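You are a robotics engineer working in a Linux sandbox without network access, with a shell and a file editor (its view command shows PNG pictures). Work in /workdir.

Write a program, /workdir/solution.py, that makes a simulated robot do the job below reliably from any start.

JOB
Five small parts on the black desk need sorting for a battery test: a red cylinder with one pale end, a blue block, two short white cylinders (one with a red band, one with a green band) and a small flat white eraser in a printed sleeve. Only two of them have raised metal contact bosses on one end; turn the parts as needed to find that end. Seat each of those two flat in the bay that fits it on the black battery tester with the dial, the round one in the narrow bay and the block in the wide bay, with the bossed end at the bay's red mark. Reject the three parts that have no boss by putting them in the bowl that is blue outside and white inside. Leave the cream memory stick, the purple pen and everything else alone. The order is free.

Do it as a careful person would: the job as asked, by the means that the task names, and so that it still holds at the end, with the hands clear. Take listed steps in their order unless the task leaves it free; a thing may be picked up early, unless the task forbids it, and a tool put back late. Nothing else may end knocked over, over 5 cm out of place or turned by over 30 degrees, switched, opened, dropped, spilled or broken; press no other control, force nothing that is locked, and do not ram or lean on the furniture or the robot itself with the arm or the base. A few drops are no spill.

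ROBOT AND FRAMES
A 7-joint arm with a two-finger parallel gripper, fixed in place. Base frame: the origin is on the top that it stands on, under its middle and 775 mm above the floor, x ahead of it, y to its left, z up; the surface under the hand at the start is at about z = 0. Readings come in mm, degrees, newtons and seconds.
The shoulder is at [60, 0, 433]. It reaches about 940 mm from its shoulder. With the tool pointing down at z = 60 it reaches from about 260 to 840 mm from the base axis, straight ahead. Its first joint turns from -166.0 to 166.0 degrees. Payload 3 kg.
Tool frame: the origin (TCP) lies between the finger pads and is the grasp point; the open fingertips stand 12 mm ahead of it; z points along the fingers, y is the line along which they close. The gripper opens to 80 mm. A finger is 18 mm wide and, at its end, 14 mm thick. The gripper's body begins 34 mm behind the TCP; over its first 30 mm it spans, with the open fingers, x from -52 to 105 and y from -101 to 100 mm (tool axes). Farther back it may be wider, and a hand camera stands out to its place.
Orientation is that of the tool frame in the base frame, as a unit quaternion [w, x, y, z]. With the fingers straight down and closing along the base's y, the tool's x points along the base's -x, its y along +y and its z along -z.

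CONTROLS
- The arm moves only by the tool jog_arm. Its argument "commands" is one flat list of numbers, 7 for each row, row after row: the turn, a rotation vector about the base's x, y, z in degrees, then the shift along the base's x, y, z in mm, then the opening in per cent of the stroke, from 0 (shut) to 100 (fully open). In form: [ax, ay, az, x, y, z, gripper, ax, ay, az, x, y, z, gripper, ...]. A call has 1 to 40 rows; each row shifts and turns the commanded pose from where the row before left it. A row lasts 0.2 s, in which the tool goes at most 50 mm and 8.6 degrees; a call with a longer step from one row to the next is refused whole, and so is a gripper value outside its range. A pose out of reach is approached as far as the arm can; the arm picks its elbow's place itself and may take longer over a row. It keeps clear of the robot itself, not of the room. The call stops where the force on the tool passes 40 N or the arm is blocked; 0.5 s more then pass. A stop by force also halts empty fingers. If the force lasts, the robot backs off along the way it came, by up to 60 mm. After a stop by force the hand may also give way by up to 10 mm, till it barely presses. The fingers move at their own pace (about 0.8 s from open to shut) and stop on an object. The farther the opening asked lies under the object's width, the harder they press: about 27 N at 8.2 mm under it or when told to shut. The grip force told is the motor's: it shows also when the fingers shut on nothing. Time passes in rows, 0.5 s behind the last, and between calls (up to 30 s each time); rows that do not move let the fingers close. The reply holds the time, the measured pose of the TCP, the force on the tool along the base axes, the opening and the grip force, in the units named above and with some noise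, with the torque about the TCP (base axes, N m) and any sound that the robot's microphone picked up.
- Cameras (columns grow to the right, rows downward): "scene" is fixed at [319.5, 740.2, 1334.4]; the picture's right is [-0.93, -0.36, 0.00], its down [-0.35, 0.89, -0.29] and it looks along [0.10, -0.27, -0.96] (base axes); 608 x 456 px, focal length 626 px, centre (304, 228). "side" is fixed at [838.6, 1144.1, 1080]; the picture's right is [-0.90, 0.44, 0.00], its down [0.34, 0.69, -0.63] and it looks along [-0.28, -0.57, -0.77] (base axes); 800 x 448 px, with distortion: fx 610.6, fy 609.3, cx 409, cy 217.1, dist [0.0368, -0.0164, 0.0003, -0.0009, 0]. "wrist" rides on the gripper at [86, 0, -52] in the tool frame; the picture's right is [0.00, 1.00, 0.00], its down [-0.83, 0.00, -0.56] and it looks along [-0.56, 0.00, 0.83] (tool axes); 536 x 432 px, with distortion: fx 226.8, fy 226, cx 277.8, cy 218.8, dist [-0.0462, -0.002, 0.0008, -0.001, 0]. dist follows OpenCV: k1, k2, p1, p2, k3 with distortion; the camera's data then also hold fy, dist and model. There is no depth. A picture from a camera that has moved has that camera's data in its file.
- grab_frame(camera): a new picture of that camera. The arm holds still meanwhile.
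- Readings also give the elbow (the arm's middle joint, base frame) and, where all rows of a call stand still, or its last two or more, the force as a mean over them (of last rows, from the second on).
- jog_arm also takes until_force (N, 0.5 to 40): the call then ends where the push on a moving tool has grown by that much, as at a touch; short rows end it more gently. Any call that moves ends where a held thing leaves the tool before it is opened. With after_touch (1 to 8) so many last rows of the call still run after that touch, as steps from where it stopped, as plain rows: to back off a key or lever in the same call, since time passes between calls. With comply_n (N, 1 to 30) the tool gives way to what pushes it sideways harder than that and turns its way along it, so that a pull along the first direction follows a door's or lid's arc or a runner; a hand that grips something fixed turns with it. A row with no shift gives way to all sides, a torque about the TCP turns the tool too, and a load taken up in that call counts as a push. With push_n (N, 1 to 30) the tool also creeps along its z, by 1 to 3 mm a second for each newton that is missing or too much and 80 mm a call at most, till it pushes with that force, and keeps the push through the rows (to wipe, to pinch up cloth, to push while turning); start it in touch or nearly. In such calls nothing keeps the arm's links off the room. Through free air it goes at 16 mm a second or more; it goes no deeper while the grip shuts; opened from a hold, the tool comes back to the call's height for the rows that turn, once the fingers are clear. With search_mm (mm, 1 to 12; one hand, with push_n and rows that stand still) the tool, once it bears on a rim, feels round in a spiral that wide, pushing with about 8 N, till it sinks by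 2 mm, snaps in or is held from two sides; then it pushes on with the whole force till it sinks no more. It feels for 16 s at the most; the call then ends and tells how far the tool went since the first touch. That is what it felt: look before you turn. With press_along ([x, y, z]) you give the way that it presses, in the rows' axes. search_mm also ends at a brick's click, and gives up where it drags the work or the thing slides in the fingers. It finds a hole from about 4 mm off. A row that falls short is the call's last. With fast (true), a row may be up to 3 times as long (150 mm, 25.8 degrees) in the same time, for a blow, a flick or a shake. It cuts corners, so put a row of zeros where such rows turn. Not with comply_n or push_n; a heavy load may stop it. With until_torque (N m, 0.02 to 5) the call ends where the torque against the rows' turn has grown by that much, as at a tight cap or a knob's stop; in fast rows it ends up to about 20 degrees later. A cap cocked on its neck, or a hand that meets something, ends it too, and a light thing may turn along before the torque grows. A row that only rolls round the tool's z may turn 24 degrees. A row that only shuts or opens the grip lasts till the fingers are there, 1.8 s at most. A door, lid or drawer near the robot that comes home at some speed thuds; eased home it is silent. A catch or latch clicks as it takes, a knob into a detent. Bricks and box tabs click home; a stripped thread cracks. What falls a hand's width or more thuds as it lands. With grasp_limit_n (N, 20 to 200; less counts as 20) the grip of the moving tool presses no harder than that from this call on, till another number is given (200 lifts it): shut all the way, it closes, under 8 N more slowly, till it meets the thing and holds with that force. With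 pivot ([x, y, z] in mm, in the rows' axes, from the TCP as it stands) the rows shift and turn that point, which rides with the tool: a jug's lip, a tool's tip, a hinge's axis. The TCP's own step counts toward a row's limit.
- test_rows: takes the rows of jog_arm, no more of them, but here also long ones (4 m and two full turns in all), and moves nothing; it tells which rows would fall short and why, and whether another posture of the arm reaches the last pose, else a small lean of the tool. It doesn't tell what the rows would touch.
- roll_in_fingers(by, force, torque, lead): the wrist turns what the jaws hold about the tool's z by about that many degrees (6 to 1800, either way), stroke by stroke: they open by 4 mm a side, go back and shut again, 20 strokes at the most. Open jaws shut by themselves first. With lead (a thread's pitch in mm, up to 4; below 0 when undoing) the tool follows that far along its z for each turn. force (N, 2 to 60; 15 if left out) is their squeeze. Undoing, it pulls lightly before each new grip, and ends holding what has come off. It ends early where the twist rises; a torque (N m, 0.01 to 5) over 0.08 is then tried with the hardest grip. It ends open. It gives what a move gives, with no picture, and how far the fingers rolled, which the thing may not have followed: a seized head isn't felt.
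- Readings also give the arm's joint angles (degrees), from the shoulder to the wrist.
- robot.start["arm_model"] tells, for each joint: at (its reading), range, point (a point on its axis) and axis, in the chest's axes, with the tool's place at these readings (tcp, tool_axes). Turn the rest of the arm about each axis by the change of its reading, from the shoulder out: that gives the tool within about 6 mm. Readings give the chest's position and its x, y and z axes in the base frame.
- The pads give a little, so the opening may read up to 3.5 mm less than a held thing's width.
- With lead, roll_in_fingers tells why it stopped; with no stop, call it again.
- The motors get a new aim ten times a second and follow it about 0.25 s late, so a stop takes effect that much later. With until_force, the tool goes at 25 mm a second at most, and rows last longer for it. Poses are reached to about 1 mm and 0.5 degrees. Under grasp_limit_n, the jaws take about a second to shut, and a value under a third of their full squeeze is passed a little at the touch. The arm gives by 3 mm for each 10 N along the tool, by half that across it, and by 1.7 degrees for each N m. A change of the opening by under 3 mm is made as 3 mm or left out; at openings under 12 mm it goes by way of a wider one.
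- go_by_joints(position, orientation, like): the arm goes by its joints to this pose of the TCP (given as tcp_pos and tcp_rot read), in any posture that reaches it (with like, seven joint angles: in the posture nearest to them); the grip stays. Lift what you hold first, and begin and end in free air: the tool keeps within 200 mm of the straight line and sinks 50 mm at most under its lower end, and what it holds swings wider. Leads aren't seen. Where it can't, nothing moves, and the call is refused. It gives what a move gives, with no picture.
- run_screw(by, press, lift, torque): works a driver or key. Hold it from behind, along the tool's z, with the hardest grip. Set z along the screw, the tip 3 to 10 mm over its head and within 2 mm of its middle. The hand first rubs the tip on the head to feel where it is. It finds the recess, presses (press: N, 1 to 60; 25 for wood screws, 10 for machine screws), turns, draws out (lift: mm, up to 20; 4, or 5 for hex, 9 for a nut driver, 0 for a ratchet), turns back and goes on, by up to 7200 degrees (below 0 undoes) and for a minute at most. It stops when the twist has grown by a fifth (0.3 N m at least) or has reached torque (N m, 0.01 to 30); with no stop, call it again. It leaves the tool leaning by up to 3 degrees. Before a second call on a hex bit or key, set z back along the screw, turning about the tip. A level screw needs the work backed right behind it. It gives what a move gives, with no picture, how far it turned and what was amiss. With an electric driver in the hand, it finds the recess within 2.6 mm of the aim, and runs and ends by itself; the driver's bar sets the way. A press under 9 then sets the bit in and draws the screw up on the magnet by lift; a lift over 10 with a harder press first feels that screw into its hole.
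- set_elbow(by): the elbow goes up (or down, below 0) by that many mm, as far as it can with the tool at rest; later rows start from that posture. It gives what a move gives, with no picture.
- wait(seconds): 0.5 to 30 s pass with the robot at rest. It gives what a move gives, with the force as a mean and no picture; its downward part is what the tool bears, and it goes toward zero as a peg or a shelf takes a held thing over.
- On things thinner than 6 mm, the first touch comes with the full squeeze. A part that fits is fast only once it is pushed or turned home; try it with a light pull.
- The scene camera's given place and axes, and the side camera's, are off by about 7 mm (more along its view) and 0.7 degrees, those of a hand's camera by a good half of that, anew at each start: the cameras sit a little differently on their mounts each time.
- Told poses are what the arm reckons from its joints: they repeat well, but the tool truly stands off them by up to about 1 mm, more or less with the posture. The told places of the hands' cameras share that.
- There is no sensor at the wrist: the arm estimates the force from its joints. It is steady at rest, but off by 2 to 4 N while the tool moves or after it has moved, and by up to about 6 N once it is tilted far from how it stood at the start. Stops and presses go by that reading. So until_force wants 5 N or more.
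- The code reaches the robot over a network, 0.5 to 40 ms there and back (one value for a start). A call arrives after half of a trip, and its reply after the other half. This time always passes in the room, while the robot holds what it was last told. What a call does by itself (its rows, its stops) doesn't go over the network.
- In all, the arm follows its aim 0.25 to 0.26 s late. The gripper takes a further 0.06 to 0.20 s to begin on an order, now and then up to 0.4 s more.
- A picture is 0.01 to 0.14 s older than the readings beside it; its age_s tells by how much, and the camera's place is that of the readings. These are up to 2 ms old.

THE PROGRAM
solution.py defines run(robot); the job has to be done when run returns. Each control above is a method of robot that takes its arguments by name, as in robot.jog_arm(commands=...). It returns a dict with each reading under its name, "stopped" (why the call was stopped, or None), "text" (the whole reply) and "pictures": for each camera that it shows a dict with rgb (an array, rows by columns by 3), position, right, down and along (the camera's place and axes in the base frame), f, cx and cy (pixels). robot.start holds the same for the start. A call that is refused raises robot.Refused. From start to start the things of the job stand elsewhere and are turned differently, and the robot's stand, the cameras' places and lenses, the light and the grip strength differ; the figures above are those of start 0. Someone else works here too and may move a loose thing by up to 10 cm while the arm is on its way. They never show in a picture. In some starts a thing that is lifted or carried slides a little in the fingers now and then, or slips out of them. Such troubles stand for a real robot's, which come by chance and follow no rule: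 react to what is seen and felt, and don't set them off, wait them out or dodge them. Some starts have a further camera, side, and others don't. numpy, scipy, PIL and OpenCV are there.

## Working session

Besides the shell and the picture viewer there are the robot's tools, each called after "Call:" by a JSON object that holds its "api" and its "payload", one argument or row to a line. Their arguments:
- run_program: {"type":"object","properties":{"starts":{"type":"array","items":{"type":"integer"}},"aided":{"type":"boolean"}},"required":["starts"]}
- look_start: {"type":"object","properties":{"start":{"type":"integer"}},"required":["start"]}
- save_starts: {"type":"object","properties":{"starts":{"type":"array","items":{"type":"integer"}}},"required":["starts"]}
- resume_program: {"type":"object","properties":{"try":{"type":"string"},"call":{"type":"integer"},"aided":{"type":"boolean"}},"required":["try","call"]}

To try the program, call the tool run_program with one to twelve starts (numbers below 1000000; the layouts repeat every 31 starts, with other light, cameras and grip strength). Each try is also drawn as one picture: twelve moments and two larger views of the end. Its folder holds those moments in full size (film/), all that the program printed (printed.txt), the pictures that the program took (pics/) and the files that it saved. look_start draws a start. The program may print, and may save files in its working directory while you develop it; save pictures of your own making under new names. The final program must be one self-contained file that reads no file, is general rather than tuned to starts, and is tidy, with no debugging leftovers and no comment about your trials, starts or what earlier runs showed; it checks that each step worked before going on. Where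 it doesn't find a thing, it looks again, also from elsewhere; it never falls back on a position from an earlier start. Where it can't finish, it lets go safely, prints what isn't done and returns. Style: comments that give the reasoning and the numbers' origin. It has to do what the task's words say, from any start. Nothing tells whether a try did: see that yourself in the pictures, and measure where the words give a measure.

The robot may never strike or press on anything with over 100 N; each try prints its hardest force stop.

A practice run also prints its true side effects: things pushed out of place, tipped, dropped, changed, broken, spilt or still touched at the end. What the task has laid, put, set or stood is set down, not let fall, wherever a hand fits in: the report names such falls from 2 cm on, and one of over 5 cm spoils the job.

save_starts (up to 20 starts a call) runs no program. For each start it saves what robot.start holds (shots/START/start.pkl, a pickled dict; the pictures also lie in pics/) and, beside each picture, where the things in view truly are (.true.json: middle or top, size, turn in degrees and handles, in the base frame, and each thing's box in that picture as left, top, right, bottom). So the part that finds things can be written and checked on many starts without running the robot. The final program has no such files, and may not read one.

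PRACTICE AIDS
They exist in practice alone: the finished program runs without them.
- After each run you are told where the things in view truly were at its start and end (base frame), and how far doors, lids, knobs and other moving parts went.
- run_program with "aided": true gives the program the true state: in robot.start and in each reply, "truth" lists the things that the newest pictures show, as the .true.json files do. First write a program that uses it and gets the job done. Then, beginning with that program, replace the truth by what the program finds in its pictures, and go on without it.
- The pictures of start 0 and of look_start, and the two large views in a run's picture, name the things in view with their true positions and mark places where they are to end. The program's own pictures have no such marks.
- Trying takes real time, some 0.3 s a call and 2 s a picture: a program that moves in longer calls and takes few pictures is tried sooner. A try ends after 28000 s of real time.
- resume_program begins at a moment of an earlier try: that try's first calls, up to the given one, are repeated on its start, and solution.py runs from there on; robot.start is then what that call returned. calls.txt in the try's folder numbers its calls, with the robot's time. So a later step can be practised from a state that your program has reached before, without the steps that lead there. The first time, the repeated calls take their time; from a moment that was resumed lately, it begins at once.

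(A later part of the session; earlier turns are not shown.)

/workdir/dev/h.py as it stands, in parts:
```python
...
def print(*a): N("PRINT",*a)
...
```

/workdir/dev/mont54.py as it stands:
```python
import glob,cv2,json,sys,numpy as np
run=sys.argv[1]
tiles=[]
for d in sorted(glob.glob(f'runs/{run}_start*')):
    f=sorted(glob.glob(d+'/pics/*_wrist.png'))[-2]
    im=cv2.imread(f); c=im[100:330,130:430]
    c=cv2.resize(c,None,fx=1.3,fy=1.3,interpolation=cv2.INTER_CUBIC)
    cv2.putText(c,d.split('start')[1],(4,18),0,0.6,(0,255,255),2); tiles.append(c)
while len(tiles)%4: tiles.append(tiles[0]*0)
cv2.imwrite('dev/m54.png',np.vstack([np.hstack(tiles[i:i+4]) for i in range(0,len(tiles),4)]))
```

Call:
{"api": "run_program", "payload": {
  "starts": [667,669,670,672,673,675,676,678,681,690,699,710]
}}

```text
start 667: the program ran to its end; ended at 302 s after 139 calls; force stops 0; side effects: none; picture: runs/056_start667/film.png
truly, at the start (base frame, mm): aa cell middle [353.0, -314.0, 7.0], turned -65.0 degrees; tester cell bay top [231.0, -222.0, 37.0], turned 135.0 degrees; nine volt battery middle [251.0, -354.0, 9.0], turned -25.0 degrees; tester nine volt bay top [180.0, -171.0, 37.0], turned 135.0 degrees; cartridge fuse middle [325.0, -383.0, 5.0], turned 135.0 degrees; cereal bowl middle [445.0, -417.0, 34.0], turned 135.0 degrees; cartridge fuse middle [340.0, -230.0, 5.0], turned 155.0 degrees; eraser middle [10.0, -318.0, 4.0], turned -173.0 degrees
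truly, at the end (base frame, mm): aa cell middle [229.0, -222.0, 46.0], turned 136.0 degrees; tester cell bay top [231.0, -222.0, 37.0], turned 135.0 degrees; nine volt battery middle [181.0, -172.0, 48.0], turned 135.0 degrees; tester nine volt bay top [180.0, -171.0, 37.0], turned 135.0 degrees; cartridge fuse middle [442.0, -426.0, 13.0], turned -178.0 degrees; cereal bowl middle [445.0, -417.0, 34.0], turned 135.0 degrees; cartridge fuse middle [470.0, -421.0, 13.0], turned -7.0 degrees; eraser middle [447.0, -410.0, 19.0], turned -158.0 degrees; pen middle [248.0, -441.0, 5.0], turned 141.0 degrees; headphones middle [497.0, -624.0, 44.0], turned 87.0 degrees; white charging cord middle [246.0, -521.0, 2.0]; middle desk drawer middle [408.0, -463.0, -89.0], slid to 0.0 (shut 0.0, open 312.0); sticky note middle [185.0, -552.0, 62.0], turned 135.0 degrees; battery tester middle [184.0, -212.0, 23.0], turned 135.0 degrees; sticky note middle [117.0, -484.0, 70.0], turned 135.0 degrees; sticky note middle [306.0, -672.0, 62.0], turned 135.0 degrees
truly, parts that move: computer power button slides from 0 (shut) to 3 (open) mm: -0 at the start, -0 to -0 on the way, -0 at the end; battery tester button slides from 0 (shut) to 3 (open) mm: -0 at the start, -0 to -0 on the way, -0 at the end; camera record button slides from 0 (shut) to 3 (open) mm: -0 at the start, -0 to -0 on the way, -0 at the end; right desk drawer slides from 0 (shut) to 312 (open) mm: 0 at the start, 0 to 0 on the way, 0 at the end; battery tester needle turns from 0 (shut) to 76 (open) degrees: -0 at the start, -0 to -0 on the way, -0 at the end; middle desk drawer slides from 0 (shut) to 312 (open) mm: 0 at the start, 0 to 0 on the way, 0 at the end

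start 669: the program ran to its end; ended at 364 s after 160 calls; force stops 0; side effects: none; picture: runs/056_start669/film.png
truly, at the start (base frame, mm): aa cell middle [314.0, 353.0, 7.0], turned 25.0 degrees; tester cell bay top [222.0, 231.0, 37.0], turned -135.0 degrees; nine volt battery middle [354.0, 252.0, 9.0], turned 65.0 degrees; tester nine volt bay top [171.0, 180.0, 37.0], turned -135.0 degrees; cartridge fuse middle [382.0, 325.0, 5.0], turned -135.0 degrees; cereal bowl middle [417.0, 446.0, 34.0], turned -135.0 degrees; cartridge fuse middle [230.0, 340.0, 5.0], turned -115.0 degrees; eraser middle [544.0, 81.0, 4.0], turned 68.0 degrees; sticky note middle [484.0, 118.0, 70.0], turned -135.0 degrees; sticky note middle [428.0, 62.0, 69.0], turned -135.0 degrees; sticky note middle [552.0, 185.0, 62.0], turned -135.0 degrees; right speaker middle [284.0, -202.0, 193.0], turned -155.0 degrees; memory stick middle [392.0, -42.0, 7.0], turned -115.0 degrees; sticky note middle [672.0, 306.0, 62.0], turned -135.0 degrees; white charging cord middle [521.0, 247.0, 2.0]
truly, at the end (base frame, mm): aa cell middle [223.0, 228.0, 46.0], turned -133.0 degrees; tester cell bay top [222.0, 231.0, 37.0], turned -135.0 degrees; nine volt battery middle [172.0, 179.0, 48.0], turned -134.0 degrees; tester nine volt bay top [171.0, 180.0, 37.0], turned -135.0 degrees; cartridge fuse middle [393.0, 451.0, 13.0], turned -13.0 degrees; cereal bowl middle [417.0, 446.0, 34.0], turned -135.0 degrees; cartridge fuse middle [434.0, 444.0, 13.0], turned -5.0 degrees; eraser middle [419.0, 449.0, 17.0], turned 175.0 degrees; pen middle [441.0, 248.0, 5.0], turned -129.0 degrees; headphones middle [624.0, 497.0, 44.0], turned 177.0 degrees; white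 charging cord middle [521.0, 247.0, 2.0]; middle desk drawer middle [463.0, 409.0, -89.0], slid to 0.0 (shut 0.0, open 312.0); sticky note middle [552.0, 185.0, 62.0], turned -135.0 degrees; battery tester middle [212.0, 184.0, 23.0], turned -135.0 degrees; sticky note middle [672.0, 306.0, 62.0], turned -135.0 degrees; sticky note middle [484.0, 118.0, 70.0], turned -135.0 degrees
truly, parts that move: battery tester button slides from 0 (shut) to 3 (open) mm: -0 at the start, -0 to -0 on the way, -0 at the end; computer power button slides from 0 (shut) to 3 (open) mm: -0 at the start, -0 to -0 on the way, -0 at the end; camera record button slides from 0 (shut) to 3 (open) mm: -0 at the start, -0 to -0 on the way, -0 at the end; battery tester needle turns from 0 (shut) to 76 (open) degrees: -0 at the start, -0 to -0 on the way, -0 at the end; right desk drawer slides from 0 (shut) to 312 (open) mm: 0 at the start, 0 to 0 on the way, 0 at the end; middle desk drawer slides from 0 (shut) to 312 (open) mm: 0 at the start, 0 to 0 on the way, 0 at the end; piano a sharp one key slides from 0 (shut) to 9 (open) mm: -0 at the start, -0 to -0 on the way, -0 at the end; piano a one key slides from 0 (shut) to 9 (open) mm: -0 at the start, -0 to -0 on the way, -0 at the end

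start 670: the program ran to its end; ended at 374 s after 167 calls; force stops 0; side effects: none; picture: runs/056_start670/film.png
truly, at the start (base frame, mm): aa cell middle [314.0, 353.0, 7.0], turned 25.0 degrees; tester cell bay top [222.0, 231.0, 37.0], turned -135.0 degrees; nine volt battery middle [354.0, 252.0, 9.0], turned 65.0 degrees; tester nine volt bay top [171.0, 180.0, 37.0], turned -135.0 degrees; cartridge fuse middle [382.0, 325.0, 5.0], turned -135.0 degrees; cereal bowl middle [417.0, 446.0, 34.0], turned -135.0 degrees; cartridge fuse middle [230.0, 340.0, 5.0], turned -115.0 degrees; eraser middle [487.0, 8.0, 4.0], turned -63.0 degrees; computer power button middle [390.0, 6.0, 239.0], slid to -0.0 (shut 0.0, open 3.0); sticky note middle [428.0, 62.0, 69.0], turned -135.0 degrees; sticky note middle [484.0, 118.0, 70.0], turned -135.0 degrees; right speaker middle [284.0, -202.0, 193.0], turned -155.0 degrees; battery tester button middle [215.0, 113.0, 38.0], slid to -0.0 (shut 0.0, open 3.0); camera record button middle [239.0, -31.0, 45.0], slid to -0.0 (shut 0.0, open 3.0); battery tester middle [212.0, 184.0, 23.0], turned -135.0 degrees; pocket camera middle [244.0, -18.0, 21.0], turned -129.0 degrees
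truly, at the end (base frame, mm): aa cell middle [222.0, 228.0, 46.0], turned -134.0 degrees; tester cell bay top [222.0, 231.0, 37.0], turned -135.0 degrees; nine volt battery middle [171.0, 181.0, 48.0], turned -134.0 degrees; tester nine volt bay top [171.0, 180.0, 37.0], turned -135.0 degrees; cartridge fuse middle [436.0, 450.0, 13.0], turned 167.0 degrees; cereal bowl middle [417.0, 446.0, 34.0], turned -135.0 degrees; cartridge fuse middle [421.0, 444.0, 13.0], turned 163.0 degrees; eraser middle [407.0, 435.0, 15.0], turned 81.0 degrees; pen middle [441.0, 248.0, 5.0], turned -129.0 degrees; battery tester middle [212.0, 184.0, 23.0], turned -135.0 degrees; headphones middle [624.0, 497.0, 44.0], turned 177.0 degrees; middle desk drawer middle [463.0, 409.0, -89.0], slid to 0.0 (shut 0.0, open 312.0); white charging cord middle [521.0, 247.0, 2.0]; sticky note middle [552.0, 185.0, 62.0], turned -135.0 degrees; battery tester button middle [215.0, 113.0, 38.0], slid to -0.0 (shut 0.0, open 3.0)
truly, parts that move: computer power button slides from 0 (shut) to 3 (open) mm: -0 at the start, -0 to -0 on the way, -0 at the end; battery tester button slides from 0 (shut) to 3 (open) mm: -0 at the start, -0 to -0 on the way, -0 at the end; camera record button slides from 0 (shut) to 3 (open) mm: -0 at the start, -0 to -0 on the way, -0 at the end; battery tester needle turns from 0 (shut) to 76 (open) degrees: -0 at the start, -0 to -0 on the way, -0 at the end; middle desk drawer slides from 0 (shut) to 312 (open) mm: 0 at the start, 0 to 0 on the way, 0 at the end; piano a sharp one key slides from 0 (shut) to 9 (open) mm: -0 at the start, -0 to -0 on the way, -0 at the end; interface line input button slides from 0 (shut) to 3 (open) mm: -0 at the start, -0 to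 -0 on the way, -0 at the end; interface mute button slides from 0 (shut) to 3 (open) mm: -0 at the start, -0 to -0 on the way, -0 at the end

start 672: the program ran to its end; ended at 290 s after 136 calls; force stops 0; side effects: none; picture: runs/056_start672/film.png
truly, at the start (base frame, mm): aa cell middle [353.0, -314.0, 7.0], turned -65.0 degrees; tester cell bay top [231.0, -222.0, 37.0], turned 135.0 degrees; nine volt battery middle [251.0, -354.0, 9.0], turned -25.0 degrees; tester nine volt bay top [180.0, -171.0, 37.0], turned 135.0 degrees; cartridge fuse middle [325.0, -383.0, 5.0], turned 135.0 degrees; cereal bowl middle [445.0, -417.0, 34.0], turned 135.0 degrees; cartridge fuse middle [340.0, -230.0, 5.0], turned 155.0 degrees; eraser middle [361.0, -496.0, 4.0], turned -165.0 degrees
truly, at the end (base frame, mm): aa cell middle [229.0, -223.0, 46.0], turned 134.0 degrees; tester cell bay top [231.0, -222.0, 37.0], turned 135.0 degrees; nine volt battery middle [179.0, -171.0, 48.0], turned 134.0 degrees; tester nine volt bay top [180.0, -171.0, 37.0], turned 135.0 degrees; cartridge fuse middle [434.0, -428.0, 13.0], turned 163.0 degrees; cereal bowl middle [445.0, -417.0, 34.0], turned 135.0 degrees; cartridge fuse middle [453.0, -420.0, 13.0], turned 14.0 degrees; eraser middle [438.0, -423.0, 21.0], turned -111.0 degrees; pen middle [248.0, -441.0, 5.0], turned 141.0 degrees; headphones middle [497.0, -624.0, 44.0], turned 87.0 degrees; white charging cord middle [246.0, -521.0, 2.0]; middle desk drawer middle [408.0, -463.0, -89.0], slid to 0.0 (shut 0.0, open 312.0); battery tester middle [184.0, -212.0, 23.0], turned 135.0 degrees; sticky note middle [185.0, -552.0, 62.0], turned 135.0 degrees; sticky note middle [117.0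, -484.0, 70.0], turned 135.0 degrees; sticky note middle [306.0, -672.0, 62.0], turned 135.0 degrees
truly, parts that move: computer power button slides from 0 (shut) to 3 (open) mm: -0 at the start, -0 to -0 on the way, -0 at the end; battery tester button slides from 0 (shut) to 3 (open) mm: -0 at the start, -0 to -0 on the way, -0 at the end; camera record button slides from 0 (shut) to 3 (open) mm: -0 at the start, -0 to -0 on the way, -0 at the end; right desk drawer slides from 0 (shut) to 312 (open) mm: 0 at the start, 0 to 0 on the way, 0 at the end; battery tester needle turns from 0 (shut) to 76 (open) degrees: -0 at the start, -0 to -0 on the way, -0 at the end; middle desk drawer slides from 0 (shut) to 312 (open) mm: 0 at the start, 0 to 0 on the way, 0 at the end

start 673: the program ran to its end; ended at 303 s after 138 calls; force stops 0; side effects: none; picture: runs/056_start673/film.png
truly, at the start (base frame, mm): aa cell middle [353.0, -314.0, 7.0], turned -65.0 degrees; tester cell bay top [231.0, -222.0, 37.0], turned 135.0 degrees; nine volt battery middle [251.0, -354.0, 9.0], turned -25.0 degrees; tester nine volt bay top [180.0, -171.0, 37.0], turned 135.0 degrees; cartridge fuse middle [325.0, -383.0, 5.0], turned 135.0 degrees; cereal bowl middle [445.0, -417.0, 34.0], turned 135.0 degrees; cartridge fuse middle [340.0, -230.0, 5.0], turned 155.0 degrees; eraser middle [334.0, -479.0, 4.0], turned 25.0 degrees
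truly, at the end (base frame, mm): aa cell middle [230.0, -223.0, 46.0], turned 134.0 degrees; tester cell bay top [231.0, -222.0, 37.0], turned 135.0 degrees; nine volt battery middle [181.0, -172.0, 48.0], turned 135.0 degrees; tester nine volt bay top [180.0, -171.0, 37.0], turned 135.0 degrees; cartridge fuse middle [440.0, -427.0, 13.0], turned 170.0 degrees; cereal bowl middle [445.0, -417.0, 34.0], turned 135.0 degrees; cartridge fuse middle [426.0, -417.0, 13.0], turned 178.0 degrees; eraser middle [459.0, -420.0, 15.0], turned 85.0 degrees; headphones middle [497.0, -624.0, 44.0], turned 87.0 degrees; pen middle [248.0, -441.0, 5.0], turned 141.0 degrees; middle desk drawer middle [408.0, -463.0, -89.0], slid to 0.0 (shut 0.0, open 312.0); white charging cord middle [246.0, -522.0, 2.0]; sticky note middle [185.0, -552.0, 62.0], turned 135.0 degrees; sticky note middle [306.0, -672.0, 62.0], turned 135.0 degrees; sticky note middle [117.0, -484.0, 70.0], turned 135.0 degrees; battery tester middle [184.0, -212.0, 23.0], turned 135.0 degrees
truly, parts that move: computer power button slides from 0 (shut) to 3 (open) mm: -0 at the start, -0 to -0 on the way, -0 at the end; battery tester button slides from 0 (shut) to 3 (open) mm: -0 at the start, -0 to -0 on the way, -0 at the end; camera record button slides from 0 (shut) to 3 (open) mm: -0 at the start, -0 to -0 on the way, -0 at the end; battery tester needle turns from 0 (shut) to 76 (open) degrees: -0 at the start, -0 to -0 on the way, -0 at the end; right desk drawer slides from 0 (shut) to 312 (open) mm: 0 at the start, 0 to 0 on the way, 0 at the end; middle desk drawer slides from 0 (shut) to 312 (open) mm: 0 at the start, 0 to 0 on the way, 0 at the end

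start 675: the program ran to its end; ended at 318 s after 148 calls; force stops 0; side effects: none; picture: runs/056_start675/film.png
truly, at the start (base frame, mm): aa cell middle [314.0, 353.0, 7.0], turned 25.0 degrees; tester cell bay top [222.0, 231.0, 37.0], turned -135.0 degrees; nine volt battery middle [354.0, 252.0, 9.0], turned 65.0 degrees; tester nine volt bay top [171.0, 180.0, 37.0], turned -135.0 degrees; cartridge fuse middle [382.0, 325.0, 5.0], turned -135.0 degrees; cereal bowl middle [417.0, 446.0, 34.0], turned -135.0 degrees; cartridge fuse middle [230.0, 340.0, 5.0], turned -115.0 degrees; eraser middle [262.0, 272.0, 4.0], turned 145.0 degrees; computer power button middle [390.0, 6.0, 239.0], slid to -0.0 (shut 0.0, open 3.0); sticky note middle [428.0, 62.0, 69.0], turned -135.0 degrees; sticky note middle [484.0, 118.0, 70.0], turned -135.0 degrees; battery tester button middle [215.0, 113.0, 38.0], slid to -0.0 (shut 0.0, open 3.0); camera record button middle [239.0, -31.0, 45.0], slid to -0.0 (shut 0.0, open 3.0); right speaker middle [284.0, -202.0, 193.0], turned -155.0 degrees; pocket camera middle [244.0, -18.0, 21.0], turned -129.0 degrees; battery tester middle [212.0, 184.0, 23.0], turned -135.0 degrees
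truly, at the end (base frame, mm): aa cell middle [223.0, 229.0, 46.0], turned -139.0 degrees; tester cell bay top [222.0, 231.0, 37.0], turned -135.0 degrees; nine volt battery middle [172.0, 181.0, 48.0], turned -135.0 degrees; tester nine volt bay top [171.0, 180.0, 37.0], turned -135.0 degrees; cartridge fuse middle [425.0, 454.0, 13.0], turned -17.0 degrees; cereal bowl middle [417.0, 446.0, 34.0], turned -135.0 degrees; cartridge fuse middle [413.0, 432.0, 13.0], turned -148.0 degrees; eraser middle [412.0, 455.0, 17.0], turned 153.0 degrees
truly, parts that move: computer power button slides from 0 (shut) to 3 (open) mm: -0 at the start, -0 to -0 on the way, -0 at the end; battery tester button slides from 0 (shut) to 3 (open) mm: -0 at the start, -0 to -0 on the way, -0 at the end; camera record button slides from 0 (shut) to 3 (open) mm: -0 at the start, -0 to -0 on the way, -0 at the end; battery tester needle turns from 0 (shut) to 76 (open) degrees: -0 at the start, -0 to -0 on the way, -0 at the end; right desk drawer slides from 0 (shut) to 312 (open) mm: 0 at the start, 0 to 0 on the way, 0 at the end; middle desk drawer slides from 0 (shut) to 312 (open) mm: 0 at the start, 0 to 0 on the way, 0 at the end; piano a sharp one key slides from 0 (shut) to 9 (open) mm: -0 at the start, -0 to -0 on the way, -0 at the end

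start 676: the program ran to its end; ended at 297 s after 144 calls; force stops 0; side effects: none; picture: runs/056_start676/film.png
truly, at the start (base frame, mm): aa cell middle [353.0, -314.0, 7.0], turned -65.0 degrees; tester cell bay top [231.0, -222.0, 37.0], turned 135.0 degrees; nine volt battery middle [251.0, -354.0, 9.0], turned -25.0 degrees; tester nine volt bay top [180.0, -171.0, 37.0], turned 135.0 degrees; cartridge fuse middle [325.0, -383.0, 5.0], turned 135.0 degrees; cereal bowl middle [445.0, -417.0, 34.0], turned 135.0 degrees; cartridge fuse middle [340.0, -230.0, 5.0], turned 155.0 degrees; eraser middle [93.0, -368.0, 4.0], turned -10.0 degrees
truly, at the end (base frame, mm): aa cell middle [228.0, -221.0, 46.0], turned 135.0 degrees; tester cell bay top [231.0, -222.0, 37.0], turned 135.0 degrees; nine volt battery middle [180.0, -171.0, 48.0], turned 136.0 degrees; tester nine volt bay top [180.0, -171.0, 37.0], turned 135.0 degrees; cartridge fuse middle [423.0, -418.0, 13.0], turned -178.0 degrees; cereal bowl middle [445.0, -417.0, 34.0], turned 135.0 degrees; cartridge fuse middle [447.0, -393.0, 13.0], turned -92.0 degrees; eraser middle [441.0, -419.0, 12.0], turned 85.0 degrees; headphones middle [497.0, -624.0, 44.0], turned 87.0 degrees; pen middle [248.0, -441.0, 5.0], turned 141.0 degrees; middle desk drawer middle [408.0, -463.0, -89.0], slid to 0.0 (shut 0.0, open 312.0); white charging cord middle [246.0, -521.0, 2.0]; sticky note middle [185.0, -552.0, 62.0], turned 135.0 degrees; sticky note middle [306.0, -672.0, 62.0], turned 135.0 degrees; battery tester middle [184.0, -212.0, 23.0], turned 135.0 degrees; sticky note middle [117.0, -484.0, 70.0], turned 135.0 degrees
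truly, parts that move: computer power button slides from 0 (shut) to 3 (open) mm: -0 at the start, -0 to -0 on the way, -0 at the end; battery tester button slides from 0 (shut) to 3 (open) mm: -0 at the start, -0 to -0 on the way, -0 at the end; camera record button slides from 0 (shut) to 3 (open) mm: -0 at the start, -0 to -0 on the way, -0 at the end; middle desk drawer slides from 0 (shut) to 312 (open) mm: 0 at the start, 0 to 0 on the way, 0 at the end; right desk drawer slides from 0 (shut) to 312 (open) mm: 0 at the start, 0 to 0 on the way, 0 at the end; battery tester needle turns from 0 (shut) to 76 (open) degrees: -0 at the start, -0 to -0 on the way, -0 at the end

start 678: the program ran to its end; ended at 294 s after 141 calls; force stops 0; side effects: none; picture: runs/056_start678/film.png
truly, at the start (base frame, mm): aa cell middle [353.0, -314.0, 7.0], turned -65.0 degrees; tester cell bay top [231.0, -222.0, 37.0], turned 135.0 degrees; nine volt battery middle [251.0, -354.0, 9.0], turned -25.0 degrees; tester nine volt bay top [180.0, -171.0, 37.0], turned 135.0 degrees; cartridge fuse middle [325.0, -383.0, 5.0], turned 135.0 degrees; cereal bowl middle [445.0, -417.0, 34.0], turned 135.0 degrees; cartridge fuse middle [340.0, -230.0, 5.0], turned 155.0 degrees; eraser middle [146.0, -371.0, 4.0], turned 59.0 degrees
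truly, at the end (base frame, mm): aa cell middle [230.0, -222.0, 46.0], turned 134.0 degrees; tester cell bay top [231.0, -222.0, 37.0], turned 135.0 degrees; nine volt battery middle [180.0, -171.0, 48.0], turned 135.0 degrees; tester nine volt bay top [180.0, -171.0, 37.0], turned 135.0 degrees; cartridge fuse middle [436.0, -395.0, 13.0], turned -65.0 degrees; cereal bowl middle [445.0, -417.0, 34.0], turned 135.0 degrees; cartridge fuse middle [438.0, -415.0, 13.0], turned 150.0 degrees; eraser middle [463.0, -423.0, 12.0], turned 67.0 degrees; headphones middle [497.0, -624.0, 44.0], turned 87.0 degrees; pen middle [248.0, -441.0, 5.0], turned 141.0 degrees; white charging cord middle [246.0, -521.0, 2.0]; middle desk drawer middle [408.0, -463.0, -89.0], slid to 0.0 (shut 0.0, open 312.0); sticky note middle [185.0, -552.0, 62.0], turned 135.0 degrees; sticky note middle [306.0, -672.0, 62.0], turned 135.0 degrees; sticky note middle [117.0, -484.0, 70.0], turned 135.0 degrees; battery tester middle [184.0, -212.0, 23.0], turned 135.0 degrees
truly, parts that move: computer power button slides from 0 (shut) to 3 (open) mm: -0 at the start, -0 to -0 on the way, -0 at the end; battery tester button slides from 0 (shut) to 3 (open) mm: -0 at the start, -0 to -0 on the way, -0 at the end; camera record button slides from 0 (shut) to 3 (open) mm: -0 at the start, -0 to -0 on the way, -0 at the end; battery tester needle turns from 0 (shut) to 76 (open) degrees: -0 at the start, -0 to -0 on the way, -0 at the end; middle desk drawer slides from 0 (shut) to 312 (open) mm: 0 at the start, 0 to 0 on the way, 0 at the end; right desk drawer slides from 0 (shut) to 312 (open) mm: 0 at the start, 0 to 0 on the way, 0 at the end

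start 681: the program ran to its end; ended at 359 s after 166 calls; force stops 0; side effects: none; picture: runs/056_start681/film.png
truly, at the start (base frame, mm): aa cell middle [314.0, 353.0, 7.0], turned 25.0 degrees; tester cell bay top [222.0, 231.0, 37.0], turned -135.0 degrees; nine volt battery middle [354.0, 252.0, 9.0], turned 65.0 degrees; tester nine volt bay top [171.0, 180.0, 37.0], turned -135.0 degrees; cartridge fuse middle [382.0, 325.0, 5.0], turned -135.0 degrees; cereal bowl middle [417.0, 446.0, 34.0], turned -135.0 degrees; cartridge fuse middle [230.0, 340.0, 5.0], turned -115.0 degrees; eraser middle [590.0, 67.0, 4.0], turned 102.0 degrees; computer power button middle [390.0, 6.0, 239.0], slid to -0.0 (shut 0.0, open 3.0); sticky note middle [428.0, 62.0, 69.0], turned -135.0 degrees; sticky note middle [484.0, 118.0, 70.0], turned -135.0 degrees; battery tester button middle [215.0, 113.0, 38.0], slid to -0.0 (shut 0.0, open 3.0); right speaker middle [284.0, -202.0, 193.0], turned -155.0 degrees; camera record button middle [239.0, -31.0, 45.0], slid to -0.0 (shut 0.0, open 3.0); battery tester middle [212.0, 184.0, 23.0], turned -135.0 degrees; pocket camera middle [244.0, -18.0, 21.0], turned -129.0 degrees
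truly, at the end (base frame, mm): aa cell middle [223.0, 229.0, 46.0], turned -133.0 degrees; tester cell bay top [222.0, 231.0, 37.0], turned -135.0 degrees; nine volt battery middle [172.0, 180.0, 48.0], turned -135.0 degrees; tester nine volt bay top [171.0, 180.0, 37.0], turned -135.0 degrees; cartridge fuse middle [427.0, 442.0, 13.0], turned -83.0 degrees; cereal bowl middle [417.0, 446.0, 34.0], turned -135.0 degrees; cartridge fuse middle [419.0, 429.0, 18.0], turned 169.0 degrees; eraser middle [428.0, 425.0, 21.0], turned -162.0 degrees; pen middle [441.0, 248.0, 5.0], turned -129.0 degrees; battery tester middle [212.0, 184.0, 23.0], turned -135.0 degrees; headphones middle [624.0, 497.0, 44.0], turned 177.0 degrees; middle desk drawer middle [463.0, 409.0, -89.0], slid to 0.0 (shut 0.0, open 312.0); white charging cord middle [521.0, 247.0, 2.0]; sticky note middle [552.0, 185.0, 62.0], turned -135.0 degrees; battery tester button middle [215.0, 113.0, 38.0], slid to -0.0 (shut 0.0, open 3.0)
truly, parts that move: computer power button slides from 0 (shut) to 3 (open) mm: -0 at the start, -0 to -0 on the way, -0 at the end; battery tester button slides from 0 (shut) to 3 (open) mm: -0 at the start, -0 to -0 on the way, -0 at the end; camera record button slides from 0 (shut) to 3 (open) mm: -0 at the start, -0 to -0 on the way, -0 at the end; battery tester needle turns from 0 (shut) to 76 (open) degrees: -0 at the start, -0 to -0 on the way, -0 at the end; middle desk drawer slides from 0 (shut) to 312 (open) mm: 0 at the start, 0 to 0 on the way, 0 at the end; piano a sharp one key slides from 0 (shut) to 9 (open) mm: -0 at the start, -0 to -0 on the way, -0 at the end; interface line input button slides from 0 (shut) to 3 (open) mm: -0 at the start, -0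 to -0 on the way, -0 at the end; interface mute button slides from 0 (shut) to 3 (open) mm: -0 at the start, -0 to -0 on the way, -0 at the end

start 690: the program ran to its end; ended at 328 s after 156 calls; force stops 0; side effects: none; picture: runs/056_start690/film.png
truly, at the start (base frame, mm): aa cell middle [314.0, 353.0, 7.0], turned 25.0 degrees; tester cell bay top [222.0, 231.0, 37.0], turned -135.0 degrees; nine volt battery middle [354.0, 252.0, 9.0], turned 65.0 degrees; tester nine volt bay top [171.0, 180.0, 37.0], turned -135.0 degrees; cartridge fuse middle [382.0, 325.0, 5.0], turned -135.0 degrees; cereal bowl middle [417.0, 446.0, 34.0], turned -135.0 degrees; cartridge fuse middle [230.0, 340.0, 5.0], turned -115.0 degrees; eraser middle [589.0, 12.0, 4.0], turned 1.0 degrees; battery tester middle [212.0, 184.0, 23.0], turned -135.0 degrees; pen middle [441.0, 248.0, 5.0], turned -129.0 degrees; battery tester button middle [215.0, 113.0, 38.0], slid to -0.0 (shut 0.0, open 3.0); middle desk drawer middle [463.0, 409.0, -89.0], slid to 0.0 (shut 0.0, open 312.0); white charging cord middle [521.0, 247.0, 2.0]; piano a sharp one key middle [-16.0, 658.0, 18.0], slid to -0.0 (shut 0.0, open 9.0); sticky note middle [484.0, 118.0, 70.0], turned -135.0 degrees
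truly, at the end (base frame, mm): aa cell middle [223.0, 229.0, 46.0], turned -133.0 degrees; tester cell bay top [222.0, 231.0, 37.0], turned -135.0 degrees; nine volt battery middle [172.0, 180.0, 48.0], turned -135.0 degrees; tester nine volt bay top [171.0, 180.0, 37.0], turned -135.0 degrees; cartridge fuse middle [425.0, 439.0, 13.0], turned -58.0 degrees; cereal bowl middle [417.0, 446.0, 34.0], turned -135.0 degrees; cartridge fuse middle [416.0, 450.0, 18.0], turned -131.0 degrees; eraser middle [424.0, 462.0, 20.0], turned -141.0 degrees; pen middle [441.0, 248.0, 5.0], turned -129.0 degrees; headphones middle [624.0, 497.0, 44.0], turned 177.0 degrees; middle desk drawer middle [463.0, 409.0, -89.0], slid to 0.0 (shut 0.0, open 312.0); battery tester middle [212.0, 184.0, 23.0], turned -135.0 degrees; white charging cord middle [521.0, 247.0, 2.0]; sticky note middle [552.0, 185.0, 62.0], turned -135.0 degrees; sticky note middle [484.0, 118.0, 70.0], turned -135.0 degrees; sticky note middle [672.0, 306.0, 62.0], turned -135.0 degrees
truly, parts that move: battery tester button slides from 0 (shut) to 3 (open) mm: -0 at the start, -0 to -0 on the way, -0 at the end; middle desk drawer slides from 0 (shut) to 312 (open) mm: 0 at the start, 0 to 0 on the way, 0 at the end; piano a sharp one key slides from 0 (shut) to 9 (open) mm: -0 at the start, -0 to -0 on the way, -0 at the end; computer power button slides from 0 (shut) to 3 (open) mm: -0 at the start, -0 to -0 on the way, -0 at the end; battery tester needle turns from 0 (shut) to 76 (open) degrees: -0 at the start, -0 to -0 on the way, -0 at the end; camera record button slides from 0 (shut) to 3 (open) mm: -0 at the start, -0 to -0 on the way, -0 at the end; interface mute button slides from 0 (shut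) to 3 (open) mm: -0 at the start, -0 to -0 on the way, -0 at the end; piano a one key slides from 0 (shut) to 9 (open) mm: -0 at the start, -0 to -0 on the way, -0 at the end

start 699: the program ran to its end; ended at 306 s after 150 calls; force stops 0; side effects: none; picture: runs/056_start699/film.png
truly, at the start (base frame, mm): aa cell middle [353.0, -314.0, 7.0], turned -65.0 degrees; tester cell bay top [231.0, -222.0, 37.0], turned 135.0 degrees; nine volt battery middle [251.0, -354.0, 9.0], turned -25.0 degrees; tester nine volt bay top [180.0, -171.0, 37.0], turned 135.0 degrees; cartridge fuse middle [325.0, -383.0, 5.0], turned 135.0 degrees; cereal bowl middle [445.0, -417.0, 34.0], turned 135.0 degrees; cartridge fuse middle [340.0, -230.0, 5.0], turned 155.0 degrees; eraser middle [202.0, -511.0, 4.0], turned -96.0 degrees
truly, at the end (base frame, mm): aa cell middle [232.0, -225.0, 46.0], turned 135.0 degrees; tester cell bay top [231.0, -222.0, 37.0], turned 135.0 degrees; nine volt battery middle [179.0, -171.0, 48.0], turned 133.0 degrees; tester nine volt bay top [180.0, -171.0, 37.0], turned 135.0 degrees; cartridge fuse middle [440.0, -419.0, 13.0], turned 146.0 degrees; cereal bowl middle [445.0, -417.0, 34.0], turned 135.0 degrees; cartridge fuse middle [431.0, -411.0, 13.0], turned -27.0 degrees; eraser middle [445.0, -404.0, 21.0], turned -81.0 degrees; pen middle [248.0, -441.0, 5.0], turned 141.0 degrees; white charging cord middle [246.0, -521.0, 2.0]; headphones middle [497.0, -624.0, 44.0], turned 87.0 degrees; middle desk drawer middle [408.0, -463.0, -89.0], slid to 0.0 (shut 0.0, open 312.0); sticky note middle [185.0, -552.0, 62.0], turned 135.0 degrees; battery tester middle [184.0, -212.0, 23.0], turned 135.0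 degrees; sticky note middle [117.0, -484.0, 70.0], turned 135.0 degrees; sticky note middle [306.0, -672.0, 62.0], turned 135.0 degrees
truly, parts that move: computer power button slides from 0 (shut) to 3 (open) mm: -0 at the start, -0 to -0 on the way, -0 at the end; battery tester button slides from 0 (shut) to 3 (open) mm: -0 at the start, -0 to -0 on the way, -0 at the end; camera record button slides from 0 (shut) to 3 (open) mm: -0 at the start, -0 to -0 on the way, -0 at the end; battery tester needle turns from 0 (shut) to 76 (open) degrees: -0 at the start, -0 to -0 on the way, -0 at the end; right desk drawer slides from 0 (shut) to 312 (open) mm: 0 at the start, 0 to 0 on the way, 0 at the end; middle desk drawer slides from 0 (shut) to 312 (open) mm: 0 at the start, 0 to 0 on the way, 0 at the end

start 710: the program ran to its end; ended at 384 s after 167 calls; force stops 0; side effects: none; picture: runs/056_start710/film.png
truly, at the start (base frame, mm): aa cell middle [314.0, 353.0, 7.0], turned 25.0 degrees; tester cell bay top [222.0, 231.0, 37.0], turned -135.0 degrees; nine volt battery middle [354.0, 252.0, 9.0], turned 65.0 degrees; tester nine volt bay top [171.0, 180.0, 37.0], turned -135.0 degrees; cartridge fuse middle [382.0, 325.0, 5.0], turned -135.0 degrees; cereal bowl middle [417.0, 446.0, 34.0], turned -135.0 degrees; cartridge fuse middle [230.0, 340.0, 5.0], turned -115.0 degrees; eraser middle [425.0, -2.0, 4.0], turned -104.0 degrees; piano a sharp one key middle [-16.0, 658.0, 18.0], slid to -0.0 (shut 0.0, open 9.0); piano c sharp two key middle [-57.0, 651.0, 18.0], slid to -0.0 (shut 0.0, open 9.0); piano d sharp two key middle [-84.0, 646.0, 18.0], slid to -0.0 (shut 0.0, open 9.0); piano a one key middle [-6.0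, 690.0, 6.0], slid to -0.0 (shut 0.0, open 9.0); piano b one key middle [-33.0, 692.0, 6.0], slid to -0.0 (shut 0.0, open 9.0); piano c two key middle [-52.0, 687.0, 6.0], slid to -0.0 (shut 0.0, open 9.0); piano f sharp two key middle [-126.0, 639.0, 18.0], slid to -0.0 (shut 0.0, open 9.0); piano d two key middle [-77.0, 683.0, 6.0], slid to -0.0 (shut 0.0, open 9.0)
truly, at the end (base frame, mm): aa cell middle [224.0, 229.0, 46.0], turned -134.0 degrees; tester cell bay top [222.0, 231.0, 37.0], turned -135.0 degrees; nine volt battery middle [171.0, 179.0, 48.0], turned -135.0 degrees; tester nine volt bay top [171.0, 180.0, 37.0], turned -135.0 degrees; cartridge fuse middle [410.0, 422.0, 13.0], turned 72.0 degrees; cereal bowl middle [417.0, 446.0, 34.0], turned -135.0 degrees; cartridge fuse middle [434.0, 447.0, 13.0], turned -1.0 degrees; eraser middle [408.0, 458.0, 15.0], turned 96.0 degrees; pen middle [441.0, 248.0, 5.0], turned -129.0 degrees; white charging cord middle [521.0, 247.0, 2.0]; headphones middle [624.0, 497.0, 44.0], turned 177.0 degrees; middle desk drawer middle [463.0, 409.0, -89.0], slid to 0.0 (shut 0.0, open 312.0); battery tester middle [212.0, 184.0, 23.0], turned -135.0 degrees; sticky note middle [552.0, 185.0, 62.0], turned -135.0 degrees; sticky note middle [484.0, 118.0, 70.0], turned -135.0 degrees; sticky note middle [672.0, 306.0, 62.0], turned -135.0 degrees
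truly, parts that move: piano a sharp one key slides from 0 (shut) to 9 (open) mm: -0 at the start, -0 to -0 on the way, -0 at the end; piano c sharp two key slides from 0 (shut) to 9 (open) mm: -0 at the start, -0 to -0 on the way, -0 at the end; piano d sharp two key slides from 0 (shut) to 9 (open) mm: -0 at the start, -0 to -0 on the way, -0 at the end; piano a one key slides from 0 (shut) to 9 (open) mm: -0 at the start, -0 to -0 on the way, -0 at the end; piano b one key slides from 0 (shut) to 9 (open) mm: -0 at the start, -0 to -0 on the way, -0 at the end; piano c two key slides from 0 (shut) to 9 (open) mm: -0 at the start, -0 to -0 on the way, -0 at the end; piano f sharp two key slides from 0 (shut) to 9 (open) mm: -0 at the start, -0 to -0 on the way, -0 at the end; piano d two key slides from 0 (shut) to 9 (open) mm: -0 at the start, -0 to -0 on the way, -0 at the end
Trouble with the eraser: it is not where it was.
```

```bash
cd /workdir; cmp solution.py dev/clean_056.py && cmp solution.py runs/056_start710/solution.py && echo "solution.py is the tested file"; python3 dev/mont54.py 056; cat runs/056_*/printed.txt; python3 - <<'EOF'
import glob,json,cv2,numpy as np
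# per try: number of close looks at the bays with a part in the hand, and the eraser pictures of 710
fs=sorted(glob.glob('runs/056_start710/pics/*_wrist.json'))
print([(f.split('/')[-1][:3],[round(v) for v in json.load(open(f))['position']]) for f in fs][14:30])
for d in sorted(glob.glob('runs/056_*')): print(d[-3:],len(glob.glob(d+'/pics/*_wrist.png')),open(d+'/calls.txt').read().count('test_rows'),end=' | ')
EOF
```

```text
solution.py is the tested file
Trouble with the eraser: it is not where it was.
[('066', [419, 359, 159]), ('073', [418, 360, 159]), ('078', [357, -7, 159]), ('091', [447, -121, 45]), ('096', [421, -39, 197]), ('103', [440, -124, 47]), ('123', [442, 517, 158]), ('130', [442, 516, 158]), ('132', [362, 346, 150]), ('137', [319, 402, 125]), ('147', [288, 194, 145]), ('155', [187, 184, 172]), ('157', [272, 267, 182]), ('160', [358, 237, 175]), ('164', [403, 224, 125]), ('175', [144, 233, 155])]
667 33 10 | 669 33 10 | 670 33 10 | 672 33 10 | 673 33 10 | 675 33 10 | 676 33 10 | 678 33 10 | 681 35 10 | 690 33 10 | 699 34 11 | 710 35 10 | 
```

View /workdir/dev/m54.png

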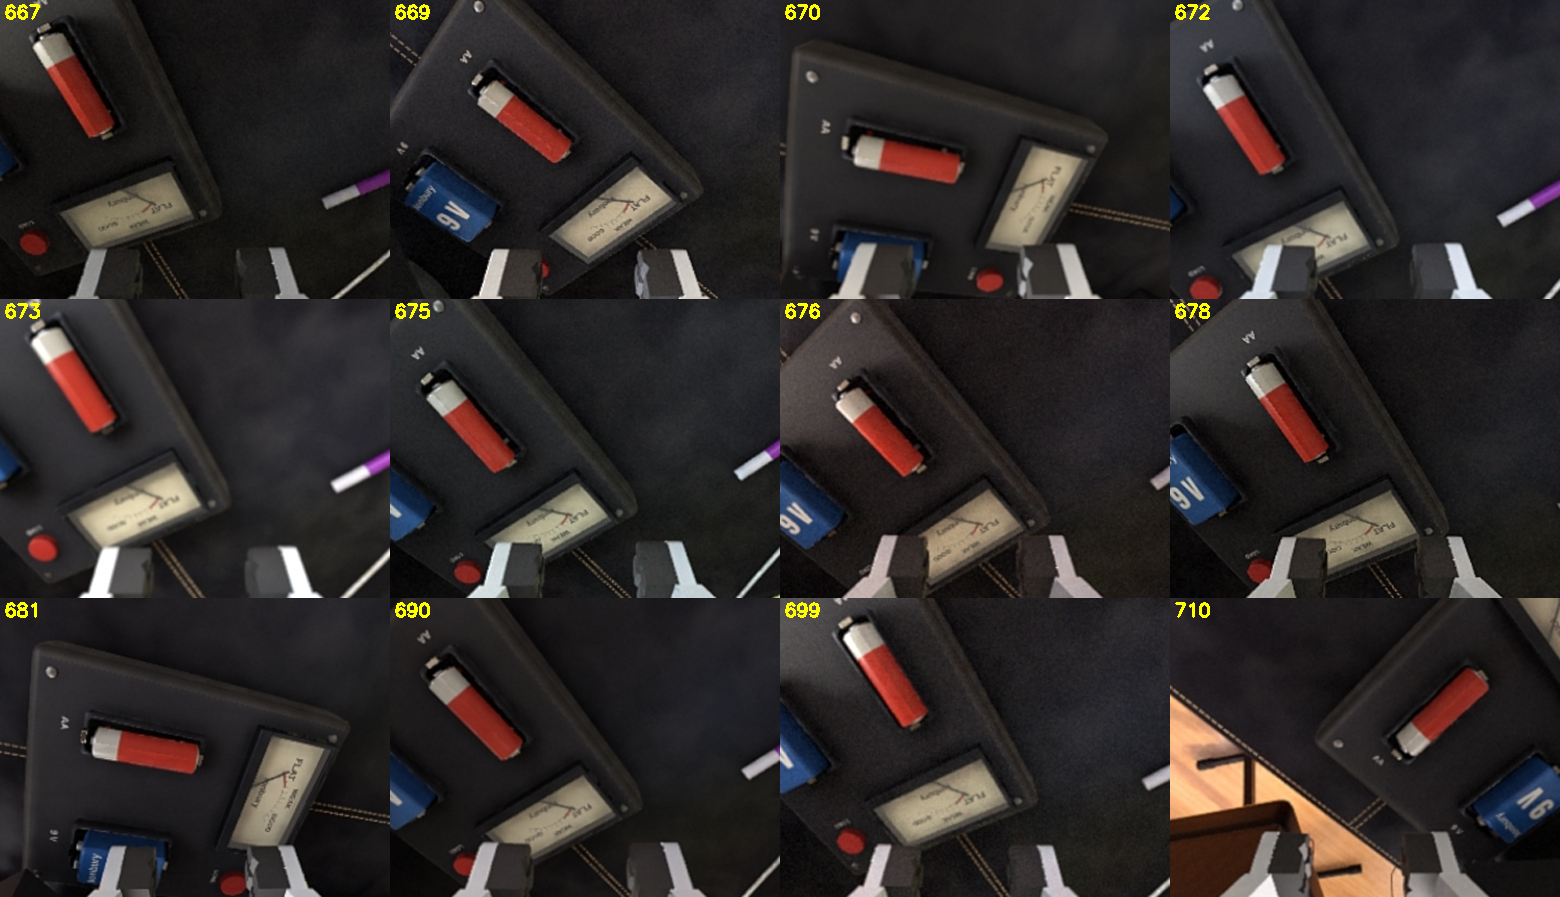

